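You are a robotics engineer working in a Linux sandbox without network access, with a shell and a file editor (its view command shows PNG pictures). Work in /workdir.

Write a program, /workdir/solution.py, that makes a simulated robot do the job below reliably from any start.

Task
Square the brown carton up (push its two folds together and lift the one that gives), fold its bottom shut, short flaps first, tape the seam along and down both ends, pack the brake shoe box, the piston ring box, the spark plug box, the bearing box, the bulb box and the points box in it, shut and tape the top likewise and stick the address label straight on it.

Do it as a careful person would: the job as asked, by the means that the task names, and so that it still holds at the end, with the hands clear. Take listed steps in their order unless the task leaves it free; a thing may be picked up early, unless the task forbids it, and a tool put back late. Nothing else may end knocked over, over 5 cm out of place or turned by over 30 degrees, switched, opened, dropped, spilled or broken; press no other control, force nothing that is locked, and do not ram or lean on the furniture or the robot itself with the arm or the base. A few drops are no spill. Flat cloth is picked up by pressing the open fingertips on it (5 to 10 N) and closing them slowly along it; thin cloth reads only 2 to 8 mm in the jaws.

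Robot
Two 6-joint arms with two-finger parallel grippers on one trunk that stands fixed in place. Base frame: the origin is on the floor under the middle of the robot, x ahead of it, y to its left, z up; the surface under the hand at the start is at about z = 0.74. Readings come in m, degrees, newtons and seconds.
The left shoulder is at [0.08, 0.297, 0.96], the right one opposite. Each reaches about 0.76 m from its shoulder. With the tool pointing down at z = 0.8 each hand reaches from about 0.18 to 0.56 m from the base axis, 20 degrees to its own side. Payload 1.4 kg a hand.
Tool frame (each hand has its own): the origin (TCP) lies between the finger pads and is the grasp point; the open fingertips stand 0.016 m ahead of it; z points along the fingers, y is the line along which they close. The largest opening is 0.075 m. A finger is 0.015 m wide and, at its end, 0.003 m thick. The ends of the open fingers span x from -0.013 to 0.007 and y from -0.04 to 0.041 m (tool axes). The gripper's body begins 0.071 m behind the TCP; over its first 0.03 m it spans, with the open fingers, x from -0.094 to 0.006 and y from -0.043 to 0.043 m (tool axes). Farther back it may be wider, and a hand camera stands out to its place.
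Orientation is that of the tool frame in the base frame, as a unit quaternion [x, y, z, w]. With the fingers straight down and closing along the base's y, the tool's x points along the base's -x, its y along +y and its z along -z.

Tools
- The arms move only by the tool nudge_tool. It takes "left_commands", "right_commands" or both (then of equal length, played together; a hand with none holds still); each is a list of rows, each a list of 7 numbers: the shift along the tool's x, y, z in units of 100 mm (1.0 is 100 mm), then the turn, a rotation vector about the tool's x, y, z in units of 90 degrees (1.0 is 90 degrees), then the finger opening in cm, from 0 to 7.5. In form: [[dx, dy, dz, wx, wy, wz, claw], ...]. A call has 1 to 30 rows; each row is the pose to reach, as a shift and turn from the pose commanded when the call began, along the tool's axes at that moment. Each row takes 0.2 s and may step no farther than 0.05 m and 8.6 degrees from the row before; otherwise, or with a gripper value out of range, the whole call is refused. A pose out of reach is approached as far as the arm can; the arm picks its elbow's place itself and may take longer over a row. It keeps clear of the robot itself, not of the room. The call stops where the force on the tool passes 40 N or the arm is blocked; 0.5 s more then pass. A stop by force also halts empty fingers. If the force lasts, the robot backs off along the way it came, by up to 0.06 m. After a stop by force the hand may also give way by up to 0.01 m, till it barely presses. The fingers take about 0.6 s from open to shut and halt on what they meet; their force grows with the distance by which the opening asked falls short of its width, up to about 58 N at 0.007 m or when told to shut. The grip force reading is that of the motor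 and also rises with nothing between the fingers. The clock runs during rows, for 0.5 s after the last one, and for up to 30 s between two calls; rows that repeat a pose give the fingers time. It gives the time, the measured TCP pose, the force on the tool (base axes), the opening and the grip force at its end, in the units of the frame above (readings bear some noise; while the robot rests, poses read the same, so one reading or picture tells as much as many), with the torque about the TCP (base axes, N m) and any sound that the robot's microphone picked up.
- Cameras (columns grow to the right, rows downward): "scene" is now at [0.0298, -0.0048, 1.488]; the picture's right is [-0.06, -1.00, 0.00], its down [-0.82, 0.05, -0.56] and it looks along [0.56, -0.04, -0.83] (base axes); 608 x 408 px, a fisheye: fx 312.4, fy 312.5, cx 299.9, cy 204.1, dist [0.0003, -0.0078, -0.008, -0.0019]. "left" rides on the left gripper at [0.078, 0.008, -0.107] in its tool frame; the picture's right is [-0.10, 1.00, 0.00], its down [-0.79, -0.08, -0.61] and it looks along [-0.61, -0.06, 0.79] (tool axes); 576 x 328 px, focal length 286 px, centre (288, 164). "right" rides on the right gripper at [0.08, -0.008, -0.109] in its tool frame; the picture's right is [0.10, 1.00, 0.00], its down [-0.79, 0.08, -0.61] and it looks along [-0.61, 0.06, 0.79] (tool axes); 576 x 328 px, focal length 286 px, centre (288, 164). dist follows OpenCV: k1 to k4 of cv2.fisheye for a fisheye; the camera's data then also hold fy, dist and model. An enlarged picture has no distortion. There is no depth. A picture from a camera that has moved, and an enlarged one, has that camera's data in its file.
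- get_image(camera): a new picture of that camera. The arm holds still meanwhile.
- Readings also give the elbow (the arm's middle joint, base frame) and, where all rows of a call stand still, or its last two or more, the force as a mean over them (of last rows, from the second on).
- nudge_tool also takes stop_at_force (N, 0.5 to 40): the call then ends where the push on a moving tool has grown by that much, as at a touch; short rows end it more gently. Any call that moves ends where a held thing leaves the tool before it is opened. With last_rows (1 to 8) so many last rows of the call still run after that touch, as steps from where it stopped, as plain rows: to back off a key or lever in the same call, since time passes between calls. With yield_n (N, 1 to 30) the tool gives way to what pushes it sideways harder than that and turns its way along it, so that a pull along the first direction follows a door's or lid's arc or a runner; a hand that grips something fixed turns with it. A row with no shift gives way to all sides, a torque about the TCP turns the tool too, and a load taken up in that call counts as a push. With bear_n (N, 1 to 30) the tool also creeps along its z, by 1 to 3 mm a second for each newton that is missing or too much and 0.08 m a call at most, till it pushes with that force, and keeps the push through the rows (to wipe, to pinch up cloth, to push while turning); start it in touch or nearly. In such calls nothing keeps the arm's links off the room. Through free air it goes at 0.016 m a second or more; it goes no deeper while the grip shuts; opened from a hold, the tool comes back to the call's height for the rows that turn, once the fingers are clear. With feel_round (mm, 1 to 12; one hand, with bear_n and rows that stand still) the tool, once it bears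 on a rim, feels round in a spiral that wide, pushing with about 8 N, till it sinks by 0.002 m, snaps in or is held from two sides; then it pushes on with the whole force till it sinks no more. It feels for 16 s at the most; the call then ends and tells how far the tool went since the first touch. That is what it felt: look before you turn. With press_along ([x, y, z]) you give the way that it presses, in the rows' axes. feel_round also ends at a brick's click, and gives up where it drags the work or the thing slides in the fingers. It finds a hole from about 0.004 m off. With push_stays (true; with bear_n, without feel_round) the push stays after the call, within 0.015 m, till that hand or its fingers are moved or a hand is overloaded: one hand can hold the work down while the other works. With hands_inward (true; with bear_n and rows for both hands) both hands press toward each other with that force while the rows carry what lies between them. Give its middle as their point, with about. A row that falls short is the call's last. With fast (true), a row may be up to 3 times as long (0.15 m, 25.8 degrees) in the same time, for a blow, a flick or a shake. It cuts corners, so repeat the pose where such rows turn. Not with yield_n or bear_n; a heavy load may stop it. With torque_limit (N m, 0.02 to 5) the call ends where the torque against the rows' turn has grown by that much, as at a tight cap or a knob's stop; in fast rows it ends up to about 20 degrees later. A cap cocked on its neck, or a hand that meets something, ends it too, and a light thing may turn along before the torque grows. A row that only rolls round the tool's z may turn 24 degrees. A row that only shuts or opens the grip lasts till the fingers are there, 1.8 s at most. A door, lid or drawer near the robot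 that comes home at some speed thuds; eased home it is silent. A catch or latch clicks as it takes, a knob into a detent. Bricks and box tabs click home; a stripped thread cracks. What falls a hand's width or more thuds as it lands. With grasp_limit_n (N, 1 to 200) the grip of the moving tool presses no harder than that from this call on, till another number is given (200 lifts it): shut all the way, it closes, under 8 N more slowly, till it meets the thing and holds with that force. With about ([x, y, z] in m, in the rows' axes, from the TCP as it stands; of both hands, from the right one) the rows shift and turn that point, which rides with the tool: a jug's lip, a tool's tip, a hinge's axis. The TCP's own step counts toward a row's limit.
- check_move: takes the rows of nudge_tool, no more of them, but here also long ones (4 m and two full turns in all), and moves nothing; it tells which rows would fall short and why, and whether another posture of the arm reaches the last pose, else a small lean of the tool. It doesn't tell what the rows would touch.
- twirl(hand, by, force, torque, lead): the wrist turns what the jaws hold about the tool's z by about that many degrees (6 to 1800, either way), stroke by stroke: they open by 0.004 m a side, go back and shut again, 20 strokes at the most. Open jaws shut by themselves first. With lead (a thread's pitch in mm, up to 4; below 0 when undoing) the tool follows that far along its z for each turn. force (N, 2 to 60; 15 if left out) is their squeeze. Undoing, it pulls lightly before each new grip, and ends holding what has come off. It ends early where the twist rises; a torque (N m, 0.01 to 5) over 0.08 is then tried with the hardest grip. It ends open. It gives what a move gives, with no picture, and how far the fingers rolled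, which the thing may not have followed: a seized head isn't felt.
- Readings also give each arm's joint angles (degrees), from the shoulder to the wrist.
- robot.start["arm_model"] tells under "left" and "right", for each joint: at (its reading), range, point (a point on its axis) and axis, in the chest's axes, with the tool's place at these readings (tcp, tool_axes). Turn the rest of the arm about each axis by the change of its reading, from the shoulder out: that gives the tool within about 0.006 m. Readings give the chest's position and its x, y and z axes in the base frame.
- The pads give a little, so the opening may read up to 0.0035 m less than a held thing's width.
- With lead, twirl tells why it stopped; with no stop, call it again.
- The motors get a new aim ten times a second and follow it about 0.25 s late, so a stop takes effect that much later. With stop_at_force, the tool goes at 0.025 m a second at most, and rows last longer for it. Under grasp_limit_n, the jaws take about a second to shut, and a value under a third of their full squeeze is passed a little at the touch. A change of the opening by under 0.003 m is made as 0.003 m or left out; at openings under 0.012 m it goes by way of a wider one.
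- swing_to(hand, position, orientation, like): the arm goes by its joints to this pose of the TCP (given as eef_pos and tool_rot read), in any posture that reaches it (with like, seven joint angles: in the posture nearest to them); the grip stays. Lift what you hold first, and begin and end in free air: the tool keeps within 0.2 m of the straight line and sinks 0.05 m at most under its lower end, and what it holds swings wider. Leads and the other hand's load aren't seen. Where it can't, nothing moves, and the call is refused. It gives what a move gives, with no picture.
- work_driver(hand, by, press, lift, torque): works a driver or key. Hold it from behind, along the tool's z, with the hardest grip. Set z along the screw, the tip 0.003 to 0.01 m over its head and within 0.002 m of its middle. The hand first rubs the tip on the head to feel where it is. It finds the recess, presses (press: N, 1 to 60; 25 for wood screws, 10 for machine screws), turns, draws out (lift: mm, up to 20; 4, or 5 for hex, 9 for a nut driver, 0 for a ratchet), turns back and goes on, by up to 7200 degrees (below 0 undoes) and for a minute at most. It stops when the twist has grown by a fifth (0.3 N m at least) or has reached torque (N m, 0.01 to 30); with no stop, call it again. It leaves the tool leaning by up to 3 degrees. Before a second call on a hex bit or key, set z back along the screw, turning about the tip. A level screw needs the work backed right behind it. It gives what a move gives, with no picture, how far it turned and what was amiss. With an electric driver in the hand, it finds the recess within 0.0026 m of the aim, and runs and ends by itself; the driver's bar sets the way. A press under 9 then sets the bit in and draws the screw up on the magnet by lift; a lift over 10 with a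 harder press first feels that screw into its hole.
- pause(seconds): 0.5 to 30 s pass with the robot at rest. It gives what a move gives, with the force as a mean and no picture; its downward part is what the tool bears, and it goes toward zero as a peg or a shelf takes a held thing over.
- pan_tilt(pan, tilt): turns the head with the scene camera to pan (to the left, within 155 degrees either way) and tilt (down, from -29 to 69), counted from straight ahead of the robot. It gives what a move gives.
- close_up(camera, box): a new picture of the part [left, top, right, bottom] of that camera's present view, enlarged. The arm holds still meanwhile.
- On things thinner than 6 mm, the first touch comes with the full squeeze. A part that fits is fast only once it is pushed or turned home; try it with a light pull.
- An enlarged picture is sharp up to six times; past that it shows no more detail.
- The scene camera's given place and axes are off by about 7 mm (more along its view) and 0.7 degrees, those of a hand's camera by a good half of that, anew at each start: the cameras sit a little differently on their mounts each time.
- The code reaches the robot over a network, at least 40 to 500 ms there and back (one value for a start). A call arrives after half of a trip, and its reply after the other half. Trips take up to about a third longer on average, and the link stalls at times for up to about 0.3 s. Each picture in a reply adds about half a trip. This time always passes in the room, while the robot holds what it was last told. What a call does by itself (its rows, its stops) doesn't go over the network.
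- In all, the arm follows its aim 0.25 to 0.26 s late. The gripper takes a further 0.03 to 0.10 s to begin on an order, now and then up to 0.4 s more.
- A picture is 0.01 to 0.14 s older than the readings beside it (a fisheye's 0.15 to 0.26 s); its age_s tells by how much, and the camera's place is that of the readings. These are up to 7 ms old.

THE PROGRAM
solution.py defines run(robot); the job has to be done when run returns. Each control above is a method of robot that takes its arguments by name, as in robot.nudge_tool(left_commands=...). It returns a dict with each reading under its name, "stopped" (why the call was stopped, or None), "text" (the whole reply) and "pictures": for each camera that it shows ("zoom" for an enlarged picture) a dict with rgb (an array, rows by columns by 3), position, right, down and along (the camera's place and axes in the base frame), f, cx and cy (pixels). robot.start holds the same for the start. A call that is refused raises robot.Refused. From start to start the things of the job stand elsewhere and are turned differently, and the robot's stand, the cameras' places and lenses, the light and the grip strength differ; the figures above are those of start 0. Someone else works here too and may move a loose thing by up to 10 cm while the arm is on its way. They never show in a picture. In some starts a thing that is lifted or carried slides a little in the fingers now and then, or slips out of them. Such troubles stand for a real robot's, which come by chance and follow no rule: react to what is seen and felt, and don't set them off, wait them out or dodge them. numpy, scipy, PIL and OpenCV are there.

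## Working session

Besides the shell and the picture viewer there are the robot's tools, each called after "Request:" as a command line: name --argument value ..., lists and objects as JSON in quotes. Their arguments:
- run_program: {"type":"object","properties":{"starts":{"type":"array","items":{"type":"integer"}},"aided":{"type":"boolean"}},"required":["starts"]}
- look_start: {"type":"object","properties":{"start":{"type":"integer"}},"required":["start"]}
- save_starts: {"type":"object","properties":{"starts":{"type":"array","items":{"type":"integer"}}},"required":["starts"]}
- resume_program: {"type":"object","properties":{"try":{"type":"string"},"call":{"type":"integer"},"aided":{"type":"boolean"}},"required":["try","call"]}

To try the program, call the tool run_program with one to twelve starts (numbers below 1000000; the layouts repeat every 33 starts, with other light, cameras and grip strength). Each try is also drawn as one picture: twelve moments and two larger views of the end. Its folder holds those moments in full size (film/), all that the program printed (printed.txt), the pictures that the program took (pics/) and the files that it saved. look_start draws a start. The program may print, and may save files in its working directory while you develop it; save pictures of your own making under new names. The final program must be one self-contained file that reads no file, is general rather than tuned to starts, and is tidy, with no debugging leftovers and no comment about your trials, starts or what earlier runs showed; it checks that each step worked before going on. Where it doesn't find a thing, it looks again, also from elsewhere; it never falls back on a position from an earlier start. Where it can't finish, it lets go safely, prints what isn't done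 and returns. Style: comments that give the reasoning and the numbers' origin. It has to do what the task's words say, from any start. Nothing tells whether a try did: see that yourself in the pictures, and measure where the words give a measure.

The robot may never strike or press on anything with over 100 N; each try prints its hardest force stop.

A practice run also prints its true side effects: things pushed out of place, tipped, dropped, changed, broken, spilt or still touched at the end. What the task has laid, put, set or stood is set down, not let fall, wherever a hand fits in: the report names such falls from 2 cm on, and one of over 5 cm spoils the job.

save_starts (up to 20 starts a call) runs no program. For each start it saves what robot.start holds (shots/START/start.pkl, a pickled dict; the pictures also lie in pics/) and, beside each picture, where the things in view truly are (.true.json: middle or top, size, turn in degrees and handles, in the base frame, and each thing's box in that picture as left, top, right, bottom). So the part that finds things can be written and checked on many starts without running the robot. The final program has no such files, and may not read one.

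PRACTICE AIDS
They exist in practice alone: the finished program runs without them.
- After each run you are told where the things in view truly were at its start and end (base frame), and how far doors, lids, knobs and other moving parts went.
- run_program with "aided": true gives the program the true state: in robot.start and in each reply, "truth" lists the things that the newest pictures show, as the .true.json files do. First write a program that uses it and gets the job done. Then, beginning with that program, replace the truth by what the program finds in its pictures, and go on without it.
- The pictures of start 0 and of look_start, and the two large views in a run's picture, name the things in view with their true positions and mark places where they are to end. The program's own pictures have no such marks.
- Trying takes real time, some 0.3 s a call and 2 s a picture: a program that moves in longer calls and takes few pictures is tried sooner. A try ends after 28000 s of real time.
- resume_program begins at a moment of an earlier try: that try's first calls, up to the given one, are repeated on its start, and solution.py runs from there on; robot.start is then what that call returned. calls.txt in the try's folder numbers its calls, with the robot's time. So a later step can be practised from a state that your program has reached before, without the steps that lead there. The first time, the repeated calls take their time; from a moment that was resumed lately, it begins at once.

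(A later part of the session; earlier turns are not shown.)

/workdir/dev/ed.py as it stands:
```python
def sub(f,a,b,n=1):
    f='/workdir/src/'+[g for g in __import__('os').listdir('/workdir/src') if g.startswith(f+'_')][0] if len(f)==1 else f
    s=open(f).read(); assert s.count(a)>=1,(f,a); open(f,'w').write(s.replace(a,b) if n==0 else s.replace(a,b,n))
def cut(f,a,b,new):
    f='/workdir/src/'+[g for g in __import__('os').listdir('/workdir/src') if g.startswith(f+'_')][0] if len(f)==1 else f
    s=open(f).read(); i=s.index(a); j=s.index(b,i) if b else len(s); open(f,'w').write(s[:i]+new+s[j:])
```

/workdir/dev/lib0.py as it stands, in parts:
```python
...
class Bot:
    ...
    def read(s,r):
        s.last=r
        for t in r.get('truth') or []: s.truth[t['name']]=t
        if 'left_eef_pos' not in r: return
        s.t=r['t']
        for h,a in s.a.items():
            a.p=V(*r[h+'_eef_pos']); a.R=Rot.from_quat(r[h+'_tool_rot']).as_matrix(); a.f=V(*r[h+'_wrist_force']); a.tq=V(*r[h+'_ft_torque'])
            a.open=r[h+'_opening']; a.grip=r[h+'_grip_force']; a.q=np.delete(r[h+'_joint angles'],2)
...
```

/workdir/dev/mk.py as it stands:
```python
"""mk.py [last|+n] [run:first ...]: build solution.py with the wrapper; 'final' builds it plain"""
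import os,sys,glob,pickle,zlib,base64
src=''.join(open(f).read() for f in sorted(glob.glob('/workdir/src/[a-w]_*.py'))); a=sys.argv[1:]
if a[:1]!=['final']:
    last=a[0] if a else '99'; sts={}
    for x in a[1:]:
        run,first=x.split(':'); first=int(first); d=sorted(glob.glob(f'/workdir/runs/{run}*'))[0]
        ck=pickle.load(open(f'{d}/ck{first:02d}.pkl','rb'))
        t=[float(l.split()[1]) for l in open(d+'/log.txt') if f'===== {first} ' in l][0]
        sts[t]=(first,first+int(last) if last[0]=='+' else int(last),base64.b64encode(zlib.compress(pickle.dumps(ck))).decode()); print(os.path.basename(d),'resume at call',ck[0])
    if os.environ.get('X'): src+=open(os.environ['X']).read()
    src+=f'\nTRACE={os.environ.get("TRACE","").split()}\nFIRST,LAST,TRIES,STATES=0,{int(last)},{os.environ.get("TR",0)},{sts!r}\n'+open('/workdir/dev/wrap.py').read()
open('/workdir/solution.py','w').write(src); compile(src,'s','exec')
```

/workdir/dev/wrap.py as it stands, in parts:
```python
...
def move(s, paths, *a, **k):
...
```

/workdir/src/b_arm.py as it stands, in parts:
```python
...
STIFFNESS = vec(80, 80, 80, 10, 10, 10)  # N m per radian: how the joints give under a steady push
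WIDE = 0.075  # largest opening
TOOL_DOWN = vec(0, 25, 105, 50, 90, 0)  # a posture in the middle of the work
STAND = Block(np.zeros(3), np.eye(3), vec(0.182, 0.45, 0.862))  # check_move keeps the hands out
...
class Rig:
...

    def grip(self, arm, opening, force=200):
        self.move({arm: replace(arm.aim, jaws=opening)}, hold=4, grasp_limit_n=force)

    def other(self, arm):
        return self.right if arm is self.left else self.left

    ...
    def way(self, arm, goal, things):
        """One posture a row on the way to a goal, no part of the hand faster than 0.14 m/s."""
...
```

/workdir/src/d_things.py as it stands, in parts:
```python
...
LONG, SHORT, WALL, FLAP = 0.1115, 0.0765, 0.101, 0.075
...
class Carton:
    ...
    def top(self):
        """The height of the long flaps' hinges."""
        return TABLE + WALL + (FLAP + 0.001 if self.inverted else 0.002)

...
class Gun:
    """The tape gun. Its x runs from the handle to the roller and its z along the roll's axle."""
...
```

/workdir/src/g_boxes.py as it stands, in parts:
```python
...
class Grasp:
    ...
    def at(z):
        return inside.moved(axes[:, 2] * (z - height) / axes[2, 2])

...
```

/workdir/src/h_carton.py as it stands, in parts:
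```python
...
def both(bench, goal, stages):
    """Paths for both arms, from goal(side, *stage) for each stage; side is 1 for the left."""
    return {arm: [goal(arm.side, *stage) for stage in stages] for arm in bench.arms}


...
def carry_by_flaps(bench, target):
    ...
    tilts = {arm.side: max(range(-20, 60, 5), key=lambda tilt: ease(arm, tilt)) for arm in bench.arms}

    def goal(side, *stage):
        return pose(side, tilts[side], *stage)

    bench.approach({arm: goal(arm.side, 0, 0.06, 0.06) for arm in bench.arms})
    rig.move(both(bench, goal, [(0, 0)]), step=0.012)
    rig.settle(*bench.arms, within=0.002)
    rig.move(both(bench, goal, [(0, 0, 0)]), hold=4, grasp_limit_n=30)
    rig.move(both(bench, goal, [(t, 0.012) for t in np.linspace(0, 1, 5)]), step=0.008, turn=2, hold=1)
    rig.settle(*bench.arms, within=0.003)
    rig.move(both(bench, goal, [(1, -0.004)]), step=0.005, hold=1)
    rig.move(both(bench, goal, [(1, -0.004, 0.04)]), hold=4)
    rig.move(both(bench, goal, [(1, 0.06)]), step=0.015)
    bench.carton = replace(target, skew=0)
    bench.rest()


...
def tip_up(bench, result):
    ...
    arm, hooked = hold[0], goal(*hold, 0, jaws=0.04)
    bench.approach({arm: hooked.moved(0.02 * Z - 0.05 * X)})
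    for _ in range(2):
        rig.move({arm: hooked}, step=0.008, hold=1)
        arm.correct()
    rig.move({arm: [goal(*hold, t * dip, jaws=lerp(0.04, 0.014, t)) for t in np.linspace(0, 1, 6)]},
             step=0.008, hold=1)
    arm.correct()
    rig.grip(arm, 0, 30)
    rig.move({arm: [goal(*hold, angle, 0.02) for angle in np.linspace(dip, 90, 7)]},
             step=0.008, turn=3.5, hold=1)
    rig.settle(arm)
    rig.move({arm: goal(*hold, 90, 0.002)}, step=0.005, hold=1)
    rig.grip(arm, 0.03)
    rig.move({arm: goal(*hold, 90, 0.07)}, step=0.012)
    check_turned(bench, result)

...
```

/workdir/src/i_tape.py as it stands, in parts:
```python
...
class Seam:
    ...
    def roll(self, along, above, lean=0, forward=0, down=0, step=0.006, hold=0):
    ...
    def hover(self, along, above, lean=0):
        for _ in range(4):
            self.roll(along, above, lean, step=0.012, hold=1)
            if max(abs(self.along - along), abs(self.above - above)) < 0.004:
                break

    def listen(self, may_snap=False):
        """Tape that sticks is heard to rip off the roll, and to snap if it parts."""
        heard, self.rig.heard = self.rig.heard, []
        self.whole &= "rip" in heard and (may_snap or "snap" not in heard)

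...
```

```bash
cd /workdir/dev; ./l 099_start35 | grep -B7 "not in the hand" | cut -c1-120; python tp.py 099_start35 | cut -c1-1500; grep -n "=====\|PRINT\|heard" ../runs/099_start35/log.txt | cut -c1-150 | tail -32
```

```text
602 1204.2 > take_box points box
604 1209.3 points box [0.407 0.374 0.752] y178 err [-4. 1. 0.] -0
605 1210.9 l [0.401 0.377 0.798] e[3 2 7] r1 o61.7 
606 1212.1 l [0.398 0.376 0.792] e[0 1 1] r1 o61.7 
607 1214.1 l [0.399 0.375 0.751] e[1 0 0] r1 o61.7 
608 1219.4 l [0.398 0.374 0.75] e[0 -1 -1] r1 
609 1221.6 l [0.398 0.374 0.75] e[0 -1 -1] r1 o61.9 
609 1221.6 PRINT the points box is not in the hand; trying again
--
645 1279.8 l [0.724 0.249 0.812] e[3 0 14] r1 o75.0 
646 1281.0 l [0.721 0.249 0.798] e[0 0 0] r1 o75.0 
647 1283.0 l [0.729 0.246 0.773] e[8 -3 15] r3 o75.0 
648 1284.1 l [0.726 0.246 0.755] e[5 -3 -3] r4 o75.0 
649 1285.3 l [0.721 0.248 0.755] e[0 -1 -3] r4 o75.0 
650 1287.1 l [0.719 0.248 0.754] e[-2 -1 -4] r3 o56.9 
651 1289.0 l [0.718 0.249 0.754] e[-2 1 -4] r3 o74.7 
651 1289.0 PRINT the brake shoe box is not in the hand; trying again
0 n294 step6 y60 sk-3 heldT [11 -0 -8] [ 7 -5 -7] 0 -1 L -157,-34 -131,-31 -130,-23 -131,-14 -131,-11 -131,-7 -130,-4 -127,0 -141,1 -137,-61 -138,-57 -141,-49 -128,-46R -127,-46 -127,-36 -127,-23 -127,-15 -137,-4 -136,22 -136,22 -132,7 -134,17 -115,9 -111,9 -111,10 -107,5R -101,6 -67,7 -31,8 0,8S L 21,9R 34,11 50,12 69,12x-5 76,13x-4 79,14 83,14 90,14 96,14SR 119,-11x-6 133,-6x8 127,-15 126,-16 108,-6x-8 108,-23x7R 108,-34x5R 109,-42x4 112,-48 128,-51x-7 153,-41 173,-32 192,-24 215,-18S 234,-10 L 212,63
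1 n385 step6 y60 sk-2 heldT [ 4 -0 -13] [ 6 -5 -7] 1 0 L -155,-37 -139,-28 -141,-18 -142,-15 -141,-12 -140,-7 -137,-3 -150,-4 -147,-62 -147,-61 -150,-51 -137,-51R -137,-50 -137,-37 -136,-26 -136,-16 -145,-8 -147,22 -143,7 -143,8 -145,15 -117,8 -117,3R -113,3 -74,4R -36,5R 0,5R L 17,7R 31,8R 45,9R 59,10R 69,11 70,12 74,12R 81,12 89,12 107,-19x-11 119,-8x9 115,-16 113,-19 95,-7x-9R 94,-25x8R 94,-38x6R 94,-43 100,-49 115,-56x-7 140,-46 159,-35 179,-27 199,-20S 221,-13 L 213,66x4 -235,-111x-397 -233,-121x-400 -231,-123x-400 -232,-144x-400 -232,-147x-400 -232,-145x-399 -74,-105x-290
322:352  705.3    !  heard: rip
330:359  714.5    !  heard: snap
335:363  725.0 PRINT the tape has not been laid in one piece; trying again
344:375  753.5 ===== 6 taping the bottom real 803
372:404  808.5    !  heard: rip
384:415  823.0    !  heard: rip
387:417  826.7    !  heard: rip
389:418  828.9    !  heard: rip
391:419  831.1    !  heard: rip
396:424  845.7    !  heard: rip
398:425  848.0    !  heard: rip
400:426  850.2    !  heard: rip
402:427  852.3    !  heard: rip
406:430  856.6    !  heard: rip
414:437  865.1    !  heard: rip
416:438  867.5    !  heard: rip
418:439  868.8    !  heard: rip
426:446  878.4    !  heard: snap
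439:461  915.5 ===== 7 laying the carton down real 1014
468:493  991.4 ===== 8 standing it upright real 1075
483:508 1021.1 ===== 9 packing the boxes real 1100
583:609 1221.6 PRINT the points box is not in the hand; trying again
621:651 1289.0 PRINT the brake shoe box is not in the hand; trying again
700:731 1440.5 PRINT stopped in row 6 (left hand): the held thing left the tool; the commanded pose is now the measured one; trying again
727:763 1497.5 ===== 10 folding the short top flaps real 1510
748:795 1571.4 PRINT the carton is not to be seen; trying again
750:798 1576.2 ===== 10 folding the short top flaps real 1642
755:810 1591.2 PRINT the carton is not to be seen; trying again
757:813 1596.4 ===== 10 folding the short top flaps real 1695
762:825 1611.2 PRINT the carton is not to be seen; trying again
764:828 1616.2 ===== 10 folding the short top flaps real 1746
769:840 1631.1 PRINT Stopped: the carton is not to be seen. Not done: folding the short top flaps, folding the long top flaps, taping the top, stickin
```

```bash
cd /workdir; cat src/i_tape.py
```

```text
# ------------------------------------------------------------------------------------------- tape

GUN_TILTS, TAPING_TILT = np.arange(0, 41, 5), 15  # of the fingers on the handle


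def gun_grasps(gun, reverse, tilts):
    """Fingertip points and tool axes on the handle, from above.

    The gun lies pointing away from the robot, and can only be taken with the hand's body towards
    the roller. To tape, the wrist needs the reverse grasp; so the gun is parked crosswise, where
    both are in reach, and taken anew. With the body over the roll, the hand has to keep back.
    """
    axes = rot(Y, -np.asarray(tilts, float)) @ DOWN @ rot(Z, 180 * reverse)
    along = [-0.046 if reverse else np.interp(tilt, (0, 25), (-0.066, -0.048)) for tilt in tilts]
    return gun.origin + grid(along, [-0.016], [-0.021]).T @ gun.axes.T, gun.axes @ axes


def gun_ease(bench, gun, reverse, things):
    tilts = [TAPING_TILT] if reverse else GUN_TILTS
    return bench.ease_from_above(bench.right, *gun_grasps(gun, reverse, tilts), things, 0.06)


def parking_room(bench, gun, things):
    """How far a lying gun keeps from the things, the turning carton and the table's edge."""
    spheres = gun.points()
    return min(min(thing.gap(spheres).min() for thing in things),
               (norm(spheres[:, :2] - bench.spot[:2]) - spheres[:, 3]).min() - 0.14,
               gun.centre[0] - bench.eyes.edge - 0.04)


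def parking_place(bench):
    """A place for the gun, out of the carton's way, where both grasps are in reach."""
    things = bench.things(bench.items[GUN], bench.carton)
    here, options = gun_ease(bench, bench.items[GUN], False, things), []
    for x, y, yaw in grid(np.arange(bench.eyes.edge + 0.02, bench.eyes.edge + 0.22, 0.015),
                          np.arange(-0.4, -0.12, 0.015), range(-110, -39, 5)).T:
        gun = Gun(vec(x, y, Gun.HEIGHT), rot(Z, yaw))
        if (room := parking_room(bench, gun, things)) > 0:
            ease = min(np.minimum(here, gun_ease(bench, gun, False, things)).max(),
                       gun_ease(bench, gun, True, things)[0])
            options.append((min(ease, 1.3) + min(room / 0.03, 1.3) + min(ease, room / 0.02, 1), gun))
    if not options:
        raise Trouble("there is no room to park the tape gun")
    return max(options, key=lambda option: option[0])[1]


def take_gun(bench, reverse, tilt):
    arm, gun = bench.right, bench.items[GUN]
    (tip,), (axes,) = gun_grasps(gun, reverse, [tilt])
    bench.descend(arm, GUN, Goal(tip, axes, 0.06))
    gripped = (gun.at(Gun.GRIP) - arm.tip) @ axes * (1, 0, 1)  # the jaws centre the handle
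    held = Gun(gripped - axes.T @ gun.axes @ Gun.GRIP, axes.T @ gun.axes)
    bench.lift(arm, Load(GUN, held, gun, Gun.HANDLE, Gun.WEIGHT, held.at(Gun.ROLLER)), 200)


def move_gun(bench, place):
    """Carry the gun to a place, with the hand's body over the roll."""
    gun = bench.items[GUN]
    ease = np.minimum(*(gun_ease(bench, at, False, bench.things(gun)) for at in (gun, place)))
    take_gun(bench, False, GUN_TILTS[np.argmax(np.minimum(ease, 1) - 0.005 * abs(GUN_TILTS - 20))])
    bench.gun_home = bench.gun_home or gun
    bench.put_down(bench.right, place)
    bench.rest()
    if shifted(place, bench.see(GUN), 0.025, 12, 360):
        raise Trouble("the tape gun is not where it was put")


class Seam:
    """Taping one seam, from its far end (on the right) to its near one. Places are those of the
    roller's axle: along the seam from its middle, and above the hinges.

    The tape takes only under more than 3 N, and parts where it is not pressed on for 4 cm. Along
    the seam the arm gives by 17 mm a newton, so a roller that was pressed round a corner would
    shoot ahead. It is therefore pressed on up to each corner, lifted round it and pressed on again.
    """

    ON_WALL, ON_TOP = 5.5, 7  # N; downwards, more of the push is lost to friction in the joints
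    RADIUS = Gun.ROLLER_RADIUS

    def __init__(self, bench):
        self.rig, self.arm, self.carton = bench.rig, bench.right, bench.carton
        self.along = self.above = None  # as last read
        self.start = self.top = None  # as read with the roller on the far wall, and on the top
        self.whole = True

    def goal(self, along, above, lean=0):
        """The gun stands on its roller, with the handle leaning forwards."""
        axes = self.carton.axes @ rot(X, -lean) @ np.column_stack([-Z, -Y, -X])
        return self.arm.holding(Gun(self.carton.at(0, along, above) - axes @ Gun.ROLLER, axes))

    def roll(self, along, above, lean=0, forward=0, down=0, step=0.006, hold=0):
        arm, (across, ahead, _) = self.arm, self.carton.axes.T
        free = [across] + [ahead] * (not forward) + [Z] * (not down)
        arm.trim = sum(direction * (direction @ arm.trim) for direction in free)
        goal = replace(self.goal(along, above, lean), push=forward * ahead - down * Z)
        self.rig.move({arm: goal}, step=step, turn=3, hold=hold)
        _, self.along, self.above = (arm.contact() - self.carton.at(0, 0, 0)) @ self.carton.axes
        if not down or self.above > above - 0.01:  # or else it has dropped over the edge
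            arm.correct(free, gain=0.5)

    def hover(self, along, above, lean=0):
        for _ in range(4):
            self.roll(along, above, lean, step=0.012, hold=1)
            if max(abs(self.along - along), abs(self.above - above)) < 0.004:
                break

    def listen(self, may_snap=False):
        """Tape that sticks is heard to rip off the roll, and to snap if it parts."""
        heard, self.rig.heard = self.rig.heard, []
        self.whole &= "rip" in heard and (may_snap or "snap" not in heard)

    def feel(self):
        """The roller's place is in doubt by up to 2 cm. So it runs up the far wall, too lightly
        for the tape to take, until the wall gives out."""
        self.roll(-LONG - 0.045, -0.03, step=0.015, hold=1)
        self.start = -LONG - self.RADIUS
        for _ in range(2):
            self.roll(self.start, -0.028, forward=1.6, step=0.0025, hold=2)
            self.start = self.along
        for above in np.arange(-0.018, 0.045, 0.004):
            self.roll(self.start, above, forward=1.6)
            if (over := min(self.along - self.start, self.RADIUS)) > 0.004:
                corner = self.above - np.sqrt(over * (2 * self.RADIUS - over))
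                self.top = corner + 0.003 + self.RADIUS  # the long flaps lie on the wall's edge
                return
        raise Trouble("the roller does not find the carton's edge")

    def up_far_wall(self):
        """Each end is 0.045 long: just short of the end that comes up from the other seam."""
        level = self.top - self.RADIUS
        self.roll(self.start - 0.01, self.above)
        self.hover(self.start - 0.008, level - 0.042)
        self.rig.heard = []
        self.roll(self.start, level - 0.042, forward=self.ON_WALL, hold=2)
        for depth in (0.034, 0.026, 0.019, 0.013, 0.011):
            if self.above < level - 0.015:
                self.roll(self.start, level - depth, forward=self.ON_WALL)
        self.listen(may_snap=True)

    def to_middle(self):
        self.roll(self.start - 0.003, self.above)
        self.hover(self.start - 0.003, self.top + 0.01)
        self.hover(self.start + 0.022, self.top + 0.008)
        self.roll(self.start + 0.023, self.top, down=self.ON_TOP, hold=1)
        for along in np.linspace(self.start + 0.04, 0, 4):
            self.top = self.above
            self.roll(along, self.top, np.interp(along, (-0.1, 0), (0, 5)), down=self.ON_TOP)
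        self.listen()

    def over_near_edge(self):
        """The handle leans ever farther forwards, so that the roller can reach down the near wall;
        at 54 degrees the side plate would lift it off the top. For the edge it feels its way."""
        last = self.start + 2 * LONG - 0.015
        for along in (*np.linspace(0.015, last, 5), *np.arange(last + 0.005, last + 0.07, 0.005)):
            self.roll(along, self.top, min(43, 5 + 38 * along / last),
                      down=self.ON_TOP if along <= last else self.ON_WALL)
            if self.above < self.top - 0.01:
                break
            if along <= last and self.above > self.top - 0.004:
                self.top = self.above
        self.listen()

    def down_near_wall(self):
        level = self.top - self.RADIUS
        self.hover(self.along + 0.003, level - 0.014, 46)
        self.roll(self.along, level - 0.014, 48, forward=-self.ON_WALL, hold=1)
        end = self.along
        self.roll(end, level - 0.03, 54, forward=-self.ON_WALL, step=0.004)
        self.listen()
        for depth in (0.039, 0.044, 0.046):
            if self.above > level - 0.042:
                self.roll(end, level - depth, 54, forward=-self.ON_WALL, step=0.004)
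        for away in np.arange(0.004, 0.13, 0.02):  # drawn away by 0.1, the tape is cut
            self.roll(end + away, level - 0.048 + 0.3 * away, 54 - 300 * away)
        self.whole &= "snap" in self.rig.heard


def lay_tape(bench):
    """Run the tape up the far end wall, along the seam and down the near one, and cut it."""
    rig, left, right = bench.rig, bench.left, bench.right
    carton = bench.see_carton()
    seam = Seam(bench)

    def straddle(along, above, jaws, force=0):
        return Goal(carton.at(0, along, 0.003 + above), carton.axes @ tilted(-90, 42, 0), jaws,
                    -force * Z)

    def steady(out, above, force=0):
        return Goal(carton.at(0.052 + out, 0.03, 0.003 + above), tilted(-85, 49, -118), 0, -force * Z)

    bench.go({right: seam.goal(-LONG - 0.05, 0.035)})
    bench.check_hold(right)
    gripped = right.load
    held = bench.eyes.seek("the tape gun", bench.eyes.held_gun, right, gripped.thing)
    right.load = replace(gripped, thing=held, contact=held.at(Gun.ROLLER))
    # The open left hand straddles the seam and presses both long flaps shut.
    bench.approach({left: straddle(0.06, 0.08, WIDE)})
    rig.move({left: [straddle(0.06, 0.05, WIDE), straddle(0.06, 0, WIDE, 10)]}, step=0.008, hold=2)
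    rig.move({left: straddle(0.06, 0, 0.035, 14)}, hold=5)
    bench.carton = replace(carton, flaps=np.full(4, 90.0))
    seam.feel()
    seam.up_far_wall()
    seam.to_middle()
    # The tape now holds the flaps; the left hand moves aside and holds the carton instead.
    rig.move({left: [straddle(0.06, 0, 0.035), straddle(0.11, 0.04, 0.035)]}, step=0.012)
    rig.move({left: straddle(0.11, 0.04, 0).moved(0.08 * carton.axes[:, 0])})
    bench.go({left: steady(0.02, 0.04)})
    rig.move({left: [steady(0, 0), steady(0, 0, 17)]}, step=0.008)
    seam.over_near_edge()
    seam.down_near_wall()
    rig.move({left: [steady(0, 0.005), steady(0.06, 0.05)]}, step=0.012)
    seam.roll(LONG + 0.1, 0.06, 10, step=0.02)
    right.load = gripped
    bench.rest(left)
    if not seam.whole:
        raise Trouble("the tape has not been laid in one piece")


def tape(bench):
    # At this yaw the right arm reaches the seam's far end, and the gun passes the left shoulder.
    yaw = np.interp(bench.spot[0], (0.41, 0.45), (63, 59))
    slide(bench, replace(bench.carton, centre=bench.spot, yaw=yaw))
    gun = bench.see(GUN)
    if not bench.gun_home or gun_ease(bench, gun, True, bench.things(gun))[0] < 0.3:
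        move_gun(bench, parking_place(bench))
    take_gun(bench, True, TAPING_TILT)
    lay_tape(bench)
    bench.put_down(bench.right, bench.right.load.source)
    bench.rest()
    if bench.see_carton().flaps[::2].min() < 70:
        raise Trouble("the tape does not hold the flaps")
    bench.carton = replace(bench.carton, flaps=np.full(4, 90.0), taped=True)


def return_gun(bench):
    if shifted(bench.gun_home, bench.see(GUN), 0.025, 12, 360):
        move_gun(bench, bench.gun_home)
```

```bash
cd /workdir/dev; T=1 W=150 ./l 099_start35 292 331 | grep -v "^30[4-9]\|^31[0-9]" | sed 's/| T.*t90//' ; T=1 ./l 099_start35 386 420 | grep -v "^39[4-9]\|^40[0-9]" | sed 's/| T.*t90//'; sed -n 325,332p ../runs/099_start35/calls.txt | cut -c1-200
```

```text
292 599.9 r [0.386 -0.255 0.748] e[1 0 0] r1 o21.8 
293 602.0 r [0.457 -0.434 0.837] e[-5 -4 -7] r1 o21.8 
293 602.0 > lay_tape
294 602.0 carton Carton [0.452 0.028 60.1 -3.188 50. 77.5 53.75 80.] T[0.451 0.03 0.866] y59 t90
297 611.5 held gun True [11. -0. -8.] [7. -5. -7.] 0 -1
299 617.1 l [0.399 0.059 1.] e[-1 1 0] r0 o74.9 
300 617.1 carton Carton [0.452 0.028 60.1 -3.188 50. 75. 53.75 80.] T[0.451 0.03 0.866] y59 t90
301 621.1 l [0.395 0.059 0.924] e[-5 1 4] r1 F10 o74.4 
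302 623.3 l [0.391 0.052 0.921] e[-9 -6 1] r3 F14 o35.7 
303 625.1 r [0.588 -0.051 0.883] e[0 -1 -4] r1 o21.8 
320 649.5 r [0.572 -0.038 0.913] e[4 1 11] r1 o21.8 
321 651.1 r [0.571 -0.038 0.939] e[2 1 6] r1 o21.8 
322 652.3 r [0.571 -0.038 0.939] e[3 1 7] r1 o21.8 
323 653.5 r [0.565 -0.04 0.924] e[-3 -1 -8] r0 o21.8 
324 654.6 r [0.568 -0.039 0.934] e[0 0 1] r1 o21.8 
325 656.2 r [0.553 -0.027 0.926] e[6 -1 -5] r1 o21.8 
326 657.4 r [0.549 -0.026 0.926] e[2 0 -5] r1 o21.8 
327 658.5 r [0.549 -0.026 0.927] e[2 1 -3] r1 o21.8 
328 660.2 ! heard: rip
328 660.2 r [0.544 -0.027 0.922] e[-1 -1 0] r1 F7 o21.8 
329 661.7 r [0.539 -0.023 0.923] e[8 -6 1] r2 F7 o21.8 
330 663.7 r [0.51 -0.006 0.924] e[6 -4 1] r2 F7 o21.8 
331 665.6 r [0.479 0.012 0.925] e[1 -1 1] r2 F7 o21.8 
387 776.5 held gun True [4. -0. -13.] [6. -5. -7.] 1 0
389 782.1 l [0.405 0.061 1.001] e[0 0 1] r0 o75.0 
390 782.1 carton Carton [0.455 0.03 59.85 -2.062 80. 75. 86.25 80.] T[0.455 0.032 0.866] y60 t90
391 786.2 l [0.392 0.061 0.922] e[-13 0 2] r3 F10 o74.9 
392 788.4 l [0.39 0.054 0.92] e[-15 -6 0] r3 F14 o35.7 
393 790.2 r [0.591 -0.048 0.88] e[-2 0 -7] r1 o21.8 
410 816.4 r [0.586 -0.041 0.939] e[5 1 9] r2 o21.8 
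411 817.5 r [0.581 -0.042 0.924] e[0 0 -6] r0 o21.8 
412 818.7 r [0.581 -0.042 0.925] e[-1 0 -5] r0 o21.8 
413 819.9 r [0.583 -0.041 0.932] e[1 1 2] r1 o21.8 
414 821.5 r [0.558 -0.03 0.925] e[-2 -1 -3] r1 o21.8 
415 823.0 ! heard: rip
415 823.0 r [0.559 -0.027 0.92] e[0 1 0] r0 F7 o21.8 
416 824.4 r [0.556 -0.024 0.92] e[11 -4 0] r2 F7 o21.8 
417 826.7 ! heard: rip
417 826.7 r [0.522 -0.005 0.921] e[7 -2 1] r2 F7 o21.8 
418 828.9 ! heard: rip
418 828.9 r [0.488 0.012 0.922] e[2 -1 1] r2 F7 o21.8 
419 831.1 ! heard: rip
419 831.1 r [0.457 0.03 0.922] e[1 -1 1] r2 F7 o21.8 
420 834.0 l [0.366 0.081 0.956] e[4 -4 -4] r1 o34.8 
325 656.2 s nudge_tool
326 657.4 s nudge_tool
327 658.5 s nudge_tool
328 660.2 s nudge_tool
329 661.7 s nudge_tool
330 663.7 s nudge_tool
331 665.6 s nudge_tool
332 667.6 s nudge_tool
```

```bash
cd /workdir/dev; cat > e_.py <<'E'
exec(open('/workdir/dev/ed.py').read())
sub('i','''        self.whole = True

    def goal''','''        self.laid = None  # where the tape was last heard to take on the top
        self.force, self.whole = self.ON_TOP, True

    def goal''')
cut('i','    def to_middle(self):','    def down_near_wall','''    def along_top(self, along, lean):
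        """The tape is heard every 2 cm. If it falls silent, go back and press harder."""
        for _ in range(3):
            count = self.rig.heard.count("rip")
            self.roll(along, self.top, lean, down=self.force)
            if self.above > self.top - 0.004:
                self.top = self.above
            if self.rig.heard.count("rip") > count:
                self.laid = self.along
            if self.along < self.laid + 0.027:
                return
            self.force = min(self.force + 2.5, 14)
            self.roll(self.laid, self.top, lean, down=self.force)

    def to_middle(self):
        self.roll(self.start - 0.003, self.above)
        self.hover(self.start - 0.003, self.top + 0.01)
        self.hover(self.start + 0.022, self.top + 0.008)
        self.roll(self.start + 0.023, self.top, down=self.force, hold=1)
        self.laid, self.top = self.along, self.above
        for along in np.linspace(self.start + 0.04, 0, 5):
            self.along_top(along, np.interp(along, (-0.1, 0), (0, 5)))
        self.listen()

    def over_near_edge(self):
        """The handle leans ever farther forwards, so that the roller can reach down the near wall;
        at 54 degrees the side plate would lift it off the top. For the edge it feels its way."""
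        last = self.start + 2 * LONG - 0.015
        for along in np.linspace(0.015, last, 5):
            self.along_top(along, 5 + 38 * along / last)
        for along in np.arange(last + 0.005, last + 0.07, 0.005):
            if self.above > self.top - 0.01:
                self.roll(along, self.top, 43, down=self.force - 1.5)
        self.listen()

''')
cut('b','    def grip(self','    def other','''    def grip(self, arms, opening, force=200):
        """A row lasts until the fingers are there only if it changes nothing else."""
        self.move({arm: [arm.aim, replace(arm.aim, jaws=opening)] for arm in arms}, hold=3,
                  grasp_limit_n=force)

''')
import re,glob
for f in glob.glob('/workdir/src/*.py'):
    s=open(f).read(); t=s.replace('rig.grip(arm, ','rig.grip([arm], ')
    if t!=s: open(f,'w').write(t)
sub('h','''    rig.move(both(bench, goal, [(0, 0, 0)]), hold=4, grasp_limit_n=30)
''','''    rig.grip(bench.arms, 0, 30)
''')
sub('h','''    rig.move(both(bench, goal, [(1, -0.004, 0.04)]), hold=4)
''','''    rig.grip(bench.arms, 0.04)
''')
E
python e_.py; grep -n "\.grip(" ../src/*.py | cut -c1-110; TR=1 python mk.py +1 099_start35:6 099_start47:13
```

```text
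../src/f_bench.py:106:        self.rig.grip([arm], 0, force)
../src/f_bench.py:128:        self.rig.grip([arm], opening)
../src/g_boxes.py:114:        rig.grip([arm], 0, BOX_GRIP)
../src/g_boxes.py:118:        rig.grip([arm], grasp.jaws)
../src/h_carton.py:237:    rig.grip(bench.arms, 0, 30)
../src/h_carton.py:241:    rig.grip(bench.arms, 0.04)
../src/h_carton.py:305:    rig.grip([arm], 0, 30)
../src/h_carton.py:310:    rig.grip([arm], 0.03)
../src/j_label.py:32:        rig.grip([arm], 0, 20)
../src/j_label.py:35:        rig.grip([arm], grasp.jaws)
099_start35 resume at call 260
099_start47 resume at call 986
```

```bash
cd /workdir; cat src/g_boxes.py
```

```text
# ------------------------------------------------------------------------------------------ boxes

@dataclass
class Berth:
    """A box's place in the carton and how it is held for it.

    The hand fits into the carton only upright and in its near half, and its camera stops it 4 cm
    above the floor. So a box is taken by its near end with the fingers tilted forwards: with the
    hand upright again, its far end reaches down to the floor.
    """

    along: float  # where along the carton
    lean: float  # of the hand towards the nearer end wall, to keep its body off it
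    floor: float  # the height of what it is put on, above the carton's floor
    tilt: float  # of the fingers when they take it
    height: float  # of the fingertips above its underside
    inset: float  # of the fingertips from its near end


# The low boxes go to the ends and the stack to the middle, which leaves the short flaps room to be
# bent in past level.
BERTHS = {
    "spark plug box": Berth(-0.077, -18, 0, 20, 0.013, 0.022),
    "points box": Berth(0.075, 18, 0, 20, 0.011, 0.018),
    "brake shoe box": Berth(-0.032, 0, 0, 10, 0.019, 0.026),
    "bulb box": Berth(0.026, 0, 0, 10, 0.021, 0.02),
    "bearing box": Berth(0, 0, 0.038, 0, 0.009, 0.02),
    "piston ring box": Berth(0, 0, 0.06, 0, 0.007, 0.02),
}
BOX_GRIP = 20  # N: holds the heaviest box by its end, and dents none


@dataclass
class Grasp:
    """A way to take a box across its y, or with arrays for fields, many ways."""

    box: Block
    tilt: float  # of the fingers, towards the box's x
    inset: float
    height: float
    lean: float = 0.0  # the jaws may be out of level and askew; shutting, they bring the box round
    skew: float = 0.0

    @property
    def jaws(self):
        return min(WIDE, 2 * self.box.half[1] + 0.024)

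    def pose(self):
        box, inset, height = self.box, np.array(self.inset)[..., None], np.array(self.height)[..., None]
        return (box.centre + (inset - box.half[0]) * box.axes[..., 0] + (height - box.half[2]) * Z,
                box.axes @ rot(Z, self.skew) @ rot(X, self.lean) @ rot(Y, -self.tilt) @ DOWN)

    def ease(self, bench, arm, things):
        return bench.ease_from_above(arm, *self.pose(), things, self.jaws)

    def pick(self, index):
        return replace(self, **{key: value[index] for key, value in vars(self).items()
                                if isinstance(value, np.ndarray)})


def facings(box):
    """The box with its x along each way from which the jaws can span it."""
    turns = [Block(box.centre, box.axes @ rot(Z, 90 * k), box.half[[k % 2, 1 - k % 2, 2]])
             for k in range(4)]
    return [turn for turn in turns if 2 * turn.half[1] < WIDE - 0.015]


def packing_grasp(bench, name, box, things):
    """The left hand's grasp for putting a box in its berth, or None if it lies awkwardly."""
    berth, found = BERTHS[name], [(0.6, None)]
    tilts = np.arange(-5.0, min(berth.tilt + 21, 31), 5)
    for facing in facings(box):
        if facing.half[0] >= facing.half[1] and facing.axes[0, 0] > -0.3:
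            grasps = Grasp(facing, tilts, berth.inset, berth.height)
            ease = grasps.ease(bench, bench.left, things)
            merit = np.minimum(ease, 1.1) - 0.01 * abs(tilts - berth.tilt) * (ease > 0.9)
            found.append((merit.max(), grasps.pick(merit.argmax())))
    return max(found, key=lambda f: f[0])[1]


def carrying_grasps(bench, box, things):
    """The plainest grasp for each arm, facing and tilt, the best first."""
    found = []
    for arm, facing in product(bench.arms, facings(box)):
        half = facing.half
        # Tilted beyond 50 degrees for reach, the hand has to stay high, or its camera would touch.
        tilt, depth = np.c_[grid(range(-10, 51, 4), half[2:]),
                            grid(range(52, 59, 2), {half[2], 0.009, 0.0065})]
        k, inset, lean, skew = grid(range(len(tilt)), (0.009, 0.014, 0.022, min(half[0], 0.04)),
                                    (-16, -7, 0, 7, 16), (-20, -10, 0, 10, 20))
        tilt, depth = tilt[k.astype(int)], depth[k.astype(int)]
        grasps = Grasp(facing, tilt, inset, 0, lean, skew)
        rise = grasps.jaws / 2 * abs(sin(lean))
        grasps.height = np.maximum(0.005 + 0.007 * abs(sin(tilt)) + rise, 2 * half[2] - depth)
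        # How far below the box's top, and beyond its near end, the worse placed finger is.
        depth = 2 * half[2] - grasps.height - rise
        overlap = inset - half[1] * abs(sin(skew) / cos(skew))
        ease = grasps.ease(bench, arm, things)
        usable = (ease > 0.3) & (depth > 0.006) & (overlap > 0.008)
        merit = (np.minimum(ease, 1.2) - 0.006 * abs(tilt) - 0.02 * abs(lean) - 0.02 * abs(skew)
                 + np.minimum(overlap / half[0], 0.7) + np.minimum(depth / 0.01, 1)
                 - 0.2 * (half[0] < half[1]))
        for low in range(-10, 59, 12):
            if (group := np.flatnonzero(usable & (tilt >= low) & (tilt < low + 12))).size:
                best = group[merit[group].argmax()]
                found.append((merit[best], arm, grasps.pick(best)))
    return sorted(found, key=lambda f: -f[0])


def take_box(bench, arm, name, grasp):
    rig, box, goal = bench.rig, grasp.box, Goal(*grasp.pose(), grasp.jaws)
    bench.descend(arm, name, goal)
    if grasp.inset < 0.015:  # so little of it between the pads may not bear it: draw it nearer first
        rig.grip([arm], 0, BOX_GRIP)
        goal, start, along = arm.aim, arm.tip, box.axes[:, 0]
        rig.move({arm: goal.moved(-0.017 * along)}, step=0.005, hold=1)
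        box = replace(box, centre=box.centre + along * ((arm.tip - start) @ along))
        rig.grip([arm], grasp.jaws)
        rig.move({arm: replace(goal, jaws=None)}, step=0.005, hold=1)
    axes = (rot(Y, -grasp.tilt) @ DOWN).T
    centre = axes @ ((box.centre - arm.tip) @ box.axes * (1, 0, 1))  # the jaws centre it
    bench.lift(arm, Load(name, Block(centre, axes, box.half), box, 2 * box.half[1]), BOX_GRIP)


def free_places(bench, box, things, spacing):
    """A stack of places at which a box and the fingers beside it keep a spacing from all else."""
    edge, cell = bench.eyes.edge, 0.005
    xs, ys = np.arange(edge - 0.1, 0.85, cell), np.arange(-0.25, 0.8, cell)
    cells = grid(xs, ys, [TABLE + 0.004], [0]).T.reshape(len(xs), len(ys), 4)
    room = np.min([thing.gap(cells) for thing in things] + [cells[..., 0] - edge + spacing], 0)
    x, y, yaw = grid(np.arange(edge + 0.04, 0.68, 0.015), np.arange(-0.1, 0.64, 0.015),
                     range(-105, 106, 15))
    centres, axes = np.c_[x, y, x * 0 + TABLE + box.half[2]], rot(Z, yaw)
    footprint = grid(np.linspace(-1, 1, 7), np.linspace(-1, 1, 5), [0]) * (box.half + 0.014 * Y)[:, None]
    covered = (centres[..., None] + axes @ footprint)[:, :2] - vec(xs[0], ys[0])[:, None]
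    free = room[tuple(np.rint(covered / cell).astype(int).swapaxes(0, 1))].min(1) > spacing
    return Block(centres[free], axes[free], box.half)


def awkwardness(bench, place, zone):
    """How bad a place, or each of a stack, is for a box that the left hand is to pack: in metres
    from the best one, which is straight ahead of the left arm with the box pointing at it."""
    askew = bearing(place.axes[..., 0]) - bearing(place.centre - bench.left.base)
    askew = wrap(askew + 90 * (place.half[0] < place.half[1]), 90 if np.ptp(place.half[:2]) == 0 else 180)
    return (norm(place.centre[..., :2] - (0.42, 0.38)) + 0.001 * abs(askew)
            + 0.5 * intrudes(place, zone))


def intrudes(place, zone):
    points = grid(np.linspace(-1, 1, 5), (-1, 0, 1), [0]).T * place.half
    points = place.centre[..., None, :] + points @ np.swapaxes(place.axes, -1, -2)
    spheres = np.concatenate([points, 0 * points[..., :1]], -1)
    return np.any([part.gap(spheres).min(-1) < 0 for part in zone], 0)


def carry_box(bench, name, zone, spacing):
    """Carry a box out of the zone to where it can be taken for packing, or else part of the way.
    False if no arm can make it lie better than it does."""
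    box = bench.items[name]
    things = bench.things(box)
    later = bench.things(box, bench.carton) + packing_place(bench).blocks()

    def cost(place):
        return awkwardness(bench, place, zone) + 0.3 * (not packing_grasp(bench, name, place, later))

    bar, plan = cost(box) - 0.04, None
    grasps = carrying_grasps(bench, box, things)
    for merit, arm, grasp in grasps[:8]:
        handicap = 0.3 * (grasps[0][0] - merit)
        places = free_places(bench, grasp.box, things, spacing)
        rough = awkwardness(bench, places, zone) + handicap
        reached = slack(arm.inverse(*replace(grasp, box=places, lean=0, skew=0).pose())) > 8
        reached &= (norm(places.centre - box.centre) > 0.02) | (
            abs(wrap(bearing(places.axes[..., 0]) - yaw_of(grasp.box))) > 14)  # worth the while
        order = [k for k in np.argsort(rough) if reached[k] and rough[k] < bar][:900]
        places = Block(places.centre[order], places.axes[order], places.half)
        ease = replace(grasp, box=places, lean=0, skew=0).ease(bench, arm, things)
        for k in np.flatnonzero(ease > min(0.7, grasp.height / 0.02))[:40]:
            place = Block(places.centre[k], places.axes[k], places.half)
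            if rough[order[k]] < bar and (full := cost(place) + handicap) < bar:
                bar, plan = full, (arm, grasp, place)
    if plan:
        arm, grasp, place = plan
        take_box(bench, arm, name, grasp)
        bench.put_down(arm, place)
        if place.half[0] < place.half[1]:
            bench.items[name] = lying(place.centre, yaw_of(place) + 90, box.half)
    return bool(plan)


def turn_box(bench, name):
    """Push one end of a far box that lies crosswise, so that its other end swings towards the arm.
    Pushed at an end, a bar turns about the point 0.21 of its length past its middle."""
    box = bench.items[name]
    things, half = bench.things(box), box.half
    tilt, roll = grid(range(10, 71, 5), range(-90, 91, 30))
    found = [(0.5, None, None)]
    for arm in bench.arms:
        out = bearing(box.centre - arm.base)
        askew = wrap(out - yaw_of(box), 180)
        if abs(askew) < 30 or half[0] < 0.03 or norm((box.centre - arm.base)[:2]) < 0.48:
            continue
        sense, pivot = np.sign(askew), box.centre - 0.42 * half[0] * heading(out - askew)
        yaws = out - np.linspace(askew, 15 * sense, 6)
        stages = [lying(pivot + 0.42 * half[0] * heading(yaw), yaw, half) for yaw in yaws]
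        tips = [stage.centre + stage.axes @ vec(half[0] - 0.01, -sense * (half[1] + gap), 0.013 - half[2])
                for stage, gap in zip(stages[:1] + stages + stages[-1:], (0.02, *[0.002] * 6, 0.015))]
        axes = tilted(out, tilt, roll)
        ease = np.minimum(bench.ease_from_above(arm, tips[0], axes, things + [box], 0),
                          bench.ease_from_above(arm, tips[-2], axes, things, 0))
        merit = np.minimum(ease, 1.2) - 0.003 * tilt - 0.001 * abs(roll)
        if min(part.gap(stages[-1].points()).min() for part in bench.fixtures) > 0:
            found.append((merit.max(), arm, [Goal(tip, axes[merit.argmax()], 0) for tip in tips], stages))
    _, arm, path, *stages = max(found, key=lambda f: f[0])
    if arm:
        bench.descend(arm, name, path[0])
        bench.rig.move({arm: path[1:]}, step=0.006)
        bench.items[name] = stages[0][-1]
        bench.rig.move({arm: path[-1].moved(0.07 * Z)})
    return bool(arm)


def shift_box(bench, name, zone, depth=2):
    """Make one move towards a better place for a box; False if there is none. If the hands can't
    get at it, first move one of those that lie before it."""
    box = bench.see(name)
    if (any(carry_box(bench, name, zone, spacing) for spacing in (0.019, 0.01))
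            or turn_box(bench, name)):
        bench.rest()
        return bool(bench.see(name))
    out = bearing(box.centre - bench.left.base)
    lane = lying(box.centre - 0.07 * heading(out), out, vec(0.15, 0.085, 0.05))
    others = sorted((other for other in bench.boxes()
                     if depth and other != name and intrudes(bench.items[other], [lane])),
                    key=lambda other: norm(bench.items[other].centre - lane.centre))
    return any(shift_box(bench, other, zone + [lane], depth - 1) for other in others)


def packing_place(bench):
    """Where the carton stands for packing: near and a little to the left, for the left hand."""
    return Carton(vec(max(0.39, bench.eyes.edge + 0.075), max(0.08, bench.spot[1]), 0), 0, inverted=False)


def squaring_place(bench):
    """Where the flat carton is squared: the right hand needs room between it and the gun."""
    return Tube(vec(bench.spot[0] + 0.025, max(0.02, beside_gun(bench) + 0.34), 0), 0, 0)


def make_room(bench):
    """Clear the boxes from where the carton will be squared and turned, and from behind there."""
    x, y = squaring_place(bench).centre[:2]
    left = packing_place(bench).centre[1] + 0.11
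    zone = [lying((0.5, left - 0.4), 0, vec(0.4, 0.4, 0.05)),
            lying((x - 0.01, max(y + 0.19, left + 0.04) - 0.4), 0, vec(0.16, 0.4, 0.05)),
            lying((x + 0.045, y + 0.15), 0, vec(0.06, 0.1, 0.05))]  # the left hand lies low here
    # Boxes are put down 5 mm clear of the zone, so that one put a little short may stay.
    wider = [replace(part, half=part.half + 0.005) for part in zone]
    moves = dict.fromkeys(BOXES, 3)  # at worst the carton will push a box aside
    while amiss := [name for name in BOXES if moves[name] and intrudes(bench.items[name], zone)]:
        name = min(amiss, key=lambda name: norm(bench.items[name].centre - bench.left.base))
        moves[name] = moves[name] - 1 if bench.attempt(shift_box, name, wider) else 0


def pack_box(bench, name, grasp):
    rig, arm, berth, carton = bench.rig, bench.left, BERTHS[name], bench.carton
    take_box(bench, arm, name, grasp)
    held = arm.load.thing
    axes = carton.axes @ rot(X, berth.lean) @ rot(Y, 3) @ DOWN
    # The box ends 10 mm from the near wall, and the hand's body as far from the far one.
    hangs = -(held.corners() @ axes[2]).min()
    height = max(TABLE + 2 * CARD + berth.floor + hangs, 0.785 + 0.0003 * abs(berth.lean))
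    inside = Goal(carton.at(-0.038, berth.along, 0) * FLAT + height * Z, axes)
    clear = carton.top + FLAP + 0.015 + hangs

    def at(z):
        return inside.moved(axes[:, 2] * (z - height) / axes[2, 2])

    bench.approach({arm: at(clear)})
    bench.check_hold(arm)
    for z in np.linspace(clear, height, 4)[1:]:
        rig.move({arm: at(z)}, step=0.012, turn=4, hold=1)
        arm.correct([X, Y] if z < height + 0.01 else np.eye(3))
    bench.let_go(arm, arm.load.width + 0.007)
    rig.move({arm: at(clear)}, step=0.015)
    bench.rest(arm)


def pack_next(bench):
    """Pack a box that lies handy, or else make one lie so. The stack comes last."""
    slide(bench, packing_place(bench))
    lowest = min(BERTHS[name].floor for name in bench.boxes())
    names = sorted((name for name in bench.boxes() if BERTHS[name].floor == lowest),
                   key=lambda name: norm(bench.items[name].centre - bench.left.base))

    def grasp(name):
        return packing_grasp(bench, name, bench.items[name], bench.things(bench.items[name]))

    name = next(filter(grasp, names), names[0])
    bench.see(name)
    if grasp(name):
        pack_box(bench, name, grasp(name))
    else:
        carton = bench.carton.blocks()[0]  # the carton hides what lies close behind it
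        zone = [Block(carton.centre + 0.08 * X, carton.axes, carton.half + (0.1, 0.03, 0))]
        if not any(shift_box(bench, name, zone) for name in names):
            raise Trouble(f"the {name} can't be got at")


def pack(bench):
    for _ in range(4 * len(BOXES)):
        if not bench.boxes():
            return
        bench.attempt(pack_next)
    raise Trouble("the boxes don't come to hand")
```

```bash
cd /workdir/dev; cat > e_.py <<'E'
exec(open('/workdir/dev/ed.py').read())
cut('b','    def grip(self','    def other','''    def grip(self, arms, force):
        """A row lasts until the fingers are there only if it changes nothing else."""
        self.move({arm: [arm.aim, replace(arm.aim, jaws=0)] for arm in arms}, hold=3,
                  grasp_limit_n=force)

    def release(self, arms, opening):
        self.move({arm: replace(arm.aim, jaws=opening) for arm in arms}, hold=4,
                  grasp_limit_n=FULL_GRIP)

''')
sub('b','WIDE = 0.075  # largest opening\n','WIDE, FULL_GRIP = 0.075, 200  # the largest opening; the grasp limit that stands for none\n')
sub('i','held.at(Gun.ROLLER)), 200)','held.at(Gun.ROLLER)), FULL_GRIP)')
import re,glob
for f in glob.glob('/workdir/src/*.py'):
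    s=open(f).read(); t=re.sub(r'rig\.grip\((\[arm\]|bench\.arms), 0, ',r'rig.GRIP(\1, ',s).replace('rig.grip(','rig.release(').replace('rig.GRIP(','rig.grip(')
    if t!=s: open(f,'w').write(t)
E
python e_.py; grep -n "rig\.grip(\|rig\.release(" ../src/*.py | cut -c1-110; TR=1 python mk.py +1 099_start35:6 099_start47:13
```

```text
../src/f_bench.py:106:        self.rig.grip([arm], force)
../src/f_bench.py:128:        self.rig.release([arm], opening)
../src/g_boxes.py:114:        rig.grip([arm], BOX_GRIP)
../src/g_boxes.py:118:        rig.release([arm], grasp.jaws)
../src/h_carton.py:237:    rig.grip(bench.arms, 30)
../src/h_carton.py:241:    rig.release(bench.arms, 0.04)
../src/h_carton.py:305:    rig.grip([arm], 30)
../src/h_carton.py:310:    rig.release([arm], 0.03)
../src/j_label.py:32:        rig.grip([arm], 20)
../src/j_label.py:35:        rig.release([arm], grasp.jaws)
099_start35 resume at call 260
099_start47 resume at call 986
```

Request:
resume_program --try "099_start35" --call 260 --aided true

```text
start 35: the program ran to its end; ended at 755 s after 119 calls; force stops 0; side effects: none; picture: runs/105_start35/film.png
truly, at the start (base frame, m): brown carton middle [0.47, -0.02, 0.742], turned -87.0 degrees; brake shoe box middle [0.732, 0.26, 0.758], turned 60.0 degrees; brown carton inside top [0.425, -0.022, 0.818], turned -87.0 degrees; piston ring box middle [0.749, 0.058, 0.749], turned 79.0 degrees; spark plug box middle [0.492, 0.28, 0.753], turned 49.0 degrees; bearing box middle [0.592, 0.182, 0.751], turned -28.0 degrees; bulb box middle [0.473, 0.189, 0.759], turned 166.0 degrees; points box middle [0.681, 0.402, 0.752], turned -51.0 degrees; address label middle [0.767, -0.427, 0.815], turned -77.0 degrees; brown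 carton back bottom flap middle [0.387, -0.174, 0.751], turned to 0.0 degrees (shut 90.0, open 0.0); brown carton front bottom flap middle [0.381, -0.024, 0.742], turned to 0.0 degrees (shut 90.0, open 0.0); brown carton left bottom flap middle [0.383, 0.011, 0.748], turned to 0.0 degrees (shut 90.0, open 0.0); brown carton back wall middle [0.476, -0.17, 0.751], turned to 178.0 degrees (shut 90.0, open 0.0); brown carton left wall middle [0.468, 0.015, 0.748], turned to 2.0 degrees (shut 90.0, open 0.0); brown carton back top flap middle [0.565, -0.166, 0.751], turned to 0.0 degrees (shut 90.0, open 0.0); brown carton front top flap middle [0.558, -0.016, 0.742], turned to 0.0 degrees (shut 90.0, open 0.0)
truly, at the end (base frame, m): brown carton middle [0.418, -0.034, 0.866], turned -30.0 degrees; brake shoe box middle [0.732, 0.26, 0.758], turned 60.0 degrees; brown carton inside top [0.456, 0.032, 0.911], turned -30.0 degrees; piston ring box middle [0.51, 0.363, 0.749], turned 94.0 degrees; spark plug box middle [0.397, 0.307, 0.753], turned 1.0 degrees; bearing box middle [0.428, 0.45, 0.751], turned -169.0 degrees; bulb box middle [0.419, 0.38, 0.759], turned -169.0 degrees; points box middle [0.681, 0.402, 0.752], turned -51.0 degrees; address label middle [0.767, -0.427, 0.815], turned -77.0 degrees; brown carton right bottom flap middle [0.523, -0.005, 0.913], turned to 90.2 degrees (shut 90.0, open 0.0); red tape gun middle [0.423, -0.282, 0.769], turned -57.0 degrees; brown carton front bottom flap middle [0.437, -0.001, 0.917], turned to 90.3 degrees (shut 90.0, open 0.0); brown carton right wall middle [0.555, -0.025, 0.866], turned to 87.7 degrees (shut 90.0, open 0.0); brown carton back bottom flap middle [0.48, 0.063, 0.917], turned to 90.3 degrees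 (shut 90.0, open 0.0); brown carton back wall middle [0.499, 0.096, 0.866], turned to 92.3 degrees (shut 90.0, open 0.0); brown carton left bottom flap middle [0.394, 0.066, 0.911], turned to 93.4 degrees (shut 90.0, open 0.0)
truly, parts that move: brown carton back bottom flap turns from 90 (shut) to 0 (open) degrees: 0 at the start, -1.6 to 90.4 on the way, 90.3 at the end; brown carton front bottom flap turns from 90 (shut) to 0 (open) degrees: 0 at the start, -1.2 to 90.4 on the way, 90.3 at the end; brown carton left bottom flap turns from 90 (shut) to 0 (open) degrees: 0 at the start, 0 to 157.5 on the way, 93.4 at the end; brown carton back wall turns from 90 (shut) to 0 (open) degrees: 178 at the start, 45 to 178 on the way, 92.3 at the end; brown carton left wall turns from 90 (shut) to 0 (open) degrees: 2 at the start, 2 to 135 on the way, 87.7 at the end; brown carton back top flap turns from 90 (shut) to 0 (open) degrees: 0 at the start, 0 to 2.1 on the way, 1 at the end; brown carton front top flap turns from 90 (shut) to 0 (open) degrees: 0 at the start, -0.6 to 5.2 on the way, 0 at the end; brown carton left top flap turns from 90 (shut) to 0 (open) degrees: 0 at the start, 0 to 0 on the way, 0 at the end
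calls 379 t 754.6 real 641
```

```bash
cd /workdir/dev; python tp.py 105 | cut -c1-900; ./l 105 | grep "PRINT\|F[0-9]" | awk '{print $1,$3,$(NF-1)}' | tr '\n' ';'
```

```text
0 n297 step6 y60 sk-3 heldT [ 7 -0 -9] [ 6 -3 -4] 0 -2 L -157,-33 -130,-31 -131,-28 -131,-13 -131,-10 -131,-8 -129,-4 -126,1 -141,2x4 -138,-58 -137,-58 -139,-52 -139,-50 -127,-44R -127,-41R -127,-30 -127,-21 -127,-13 -135,-6 -137,23 -136,20 -132,11 -133,11 -111,9 -110,10 -110,10 -110,10 -109,5R -101,6 -75,7R -49,7R -24,8R 0,8R L 18,9R 34,10R 47,11 67,12x-6R 76,14 79,14x-4 85,14R 91,14 99,14 114,4 126,-5x9 122,-15 120,-16 109,-10x-8R 108,-21x7R 108,-33x5 110,-41R 115,-46x4 128,-52x-9 153,-42 172,-33 194,-25 214,-16S 233,-9 L 213,61 -239,-112x-388 -237,-120x-391 -238,-122x-390 -239,-142x-390 -238,-144x-390 -239,-143x-390 -79,-103x-283
267 l r1;304 l F10;305 l F14;307 r F2;308 r F2;309 r F2;310 r F2;311 r F2;312 r F2;313 r F2;319 r F6;320 r F6;321 r F6;322 r F6;323 r F6;333 r F7;334 r F7;335 r F7;336 r F7;337 r F7;338 r F7;342 l r1;343 r F7;344 r F7;345 r F7;346 r F7;347 r F7;348 r F6;349 r F6;350 r F6;351 r F6;352 r F6;356 r F6;357 r F6;358 r F6;359 r F6;
```

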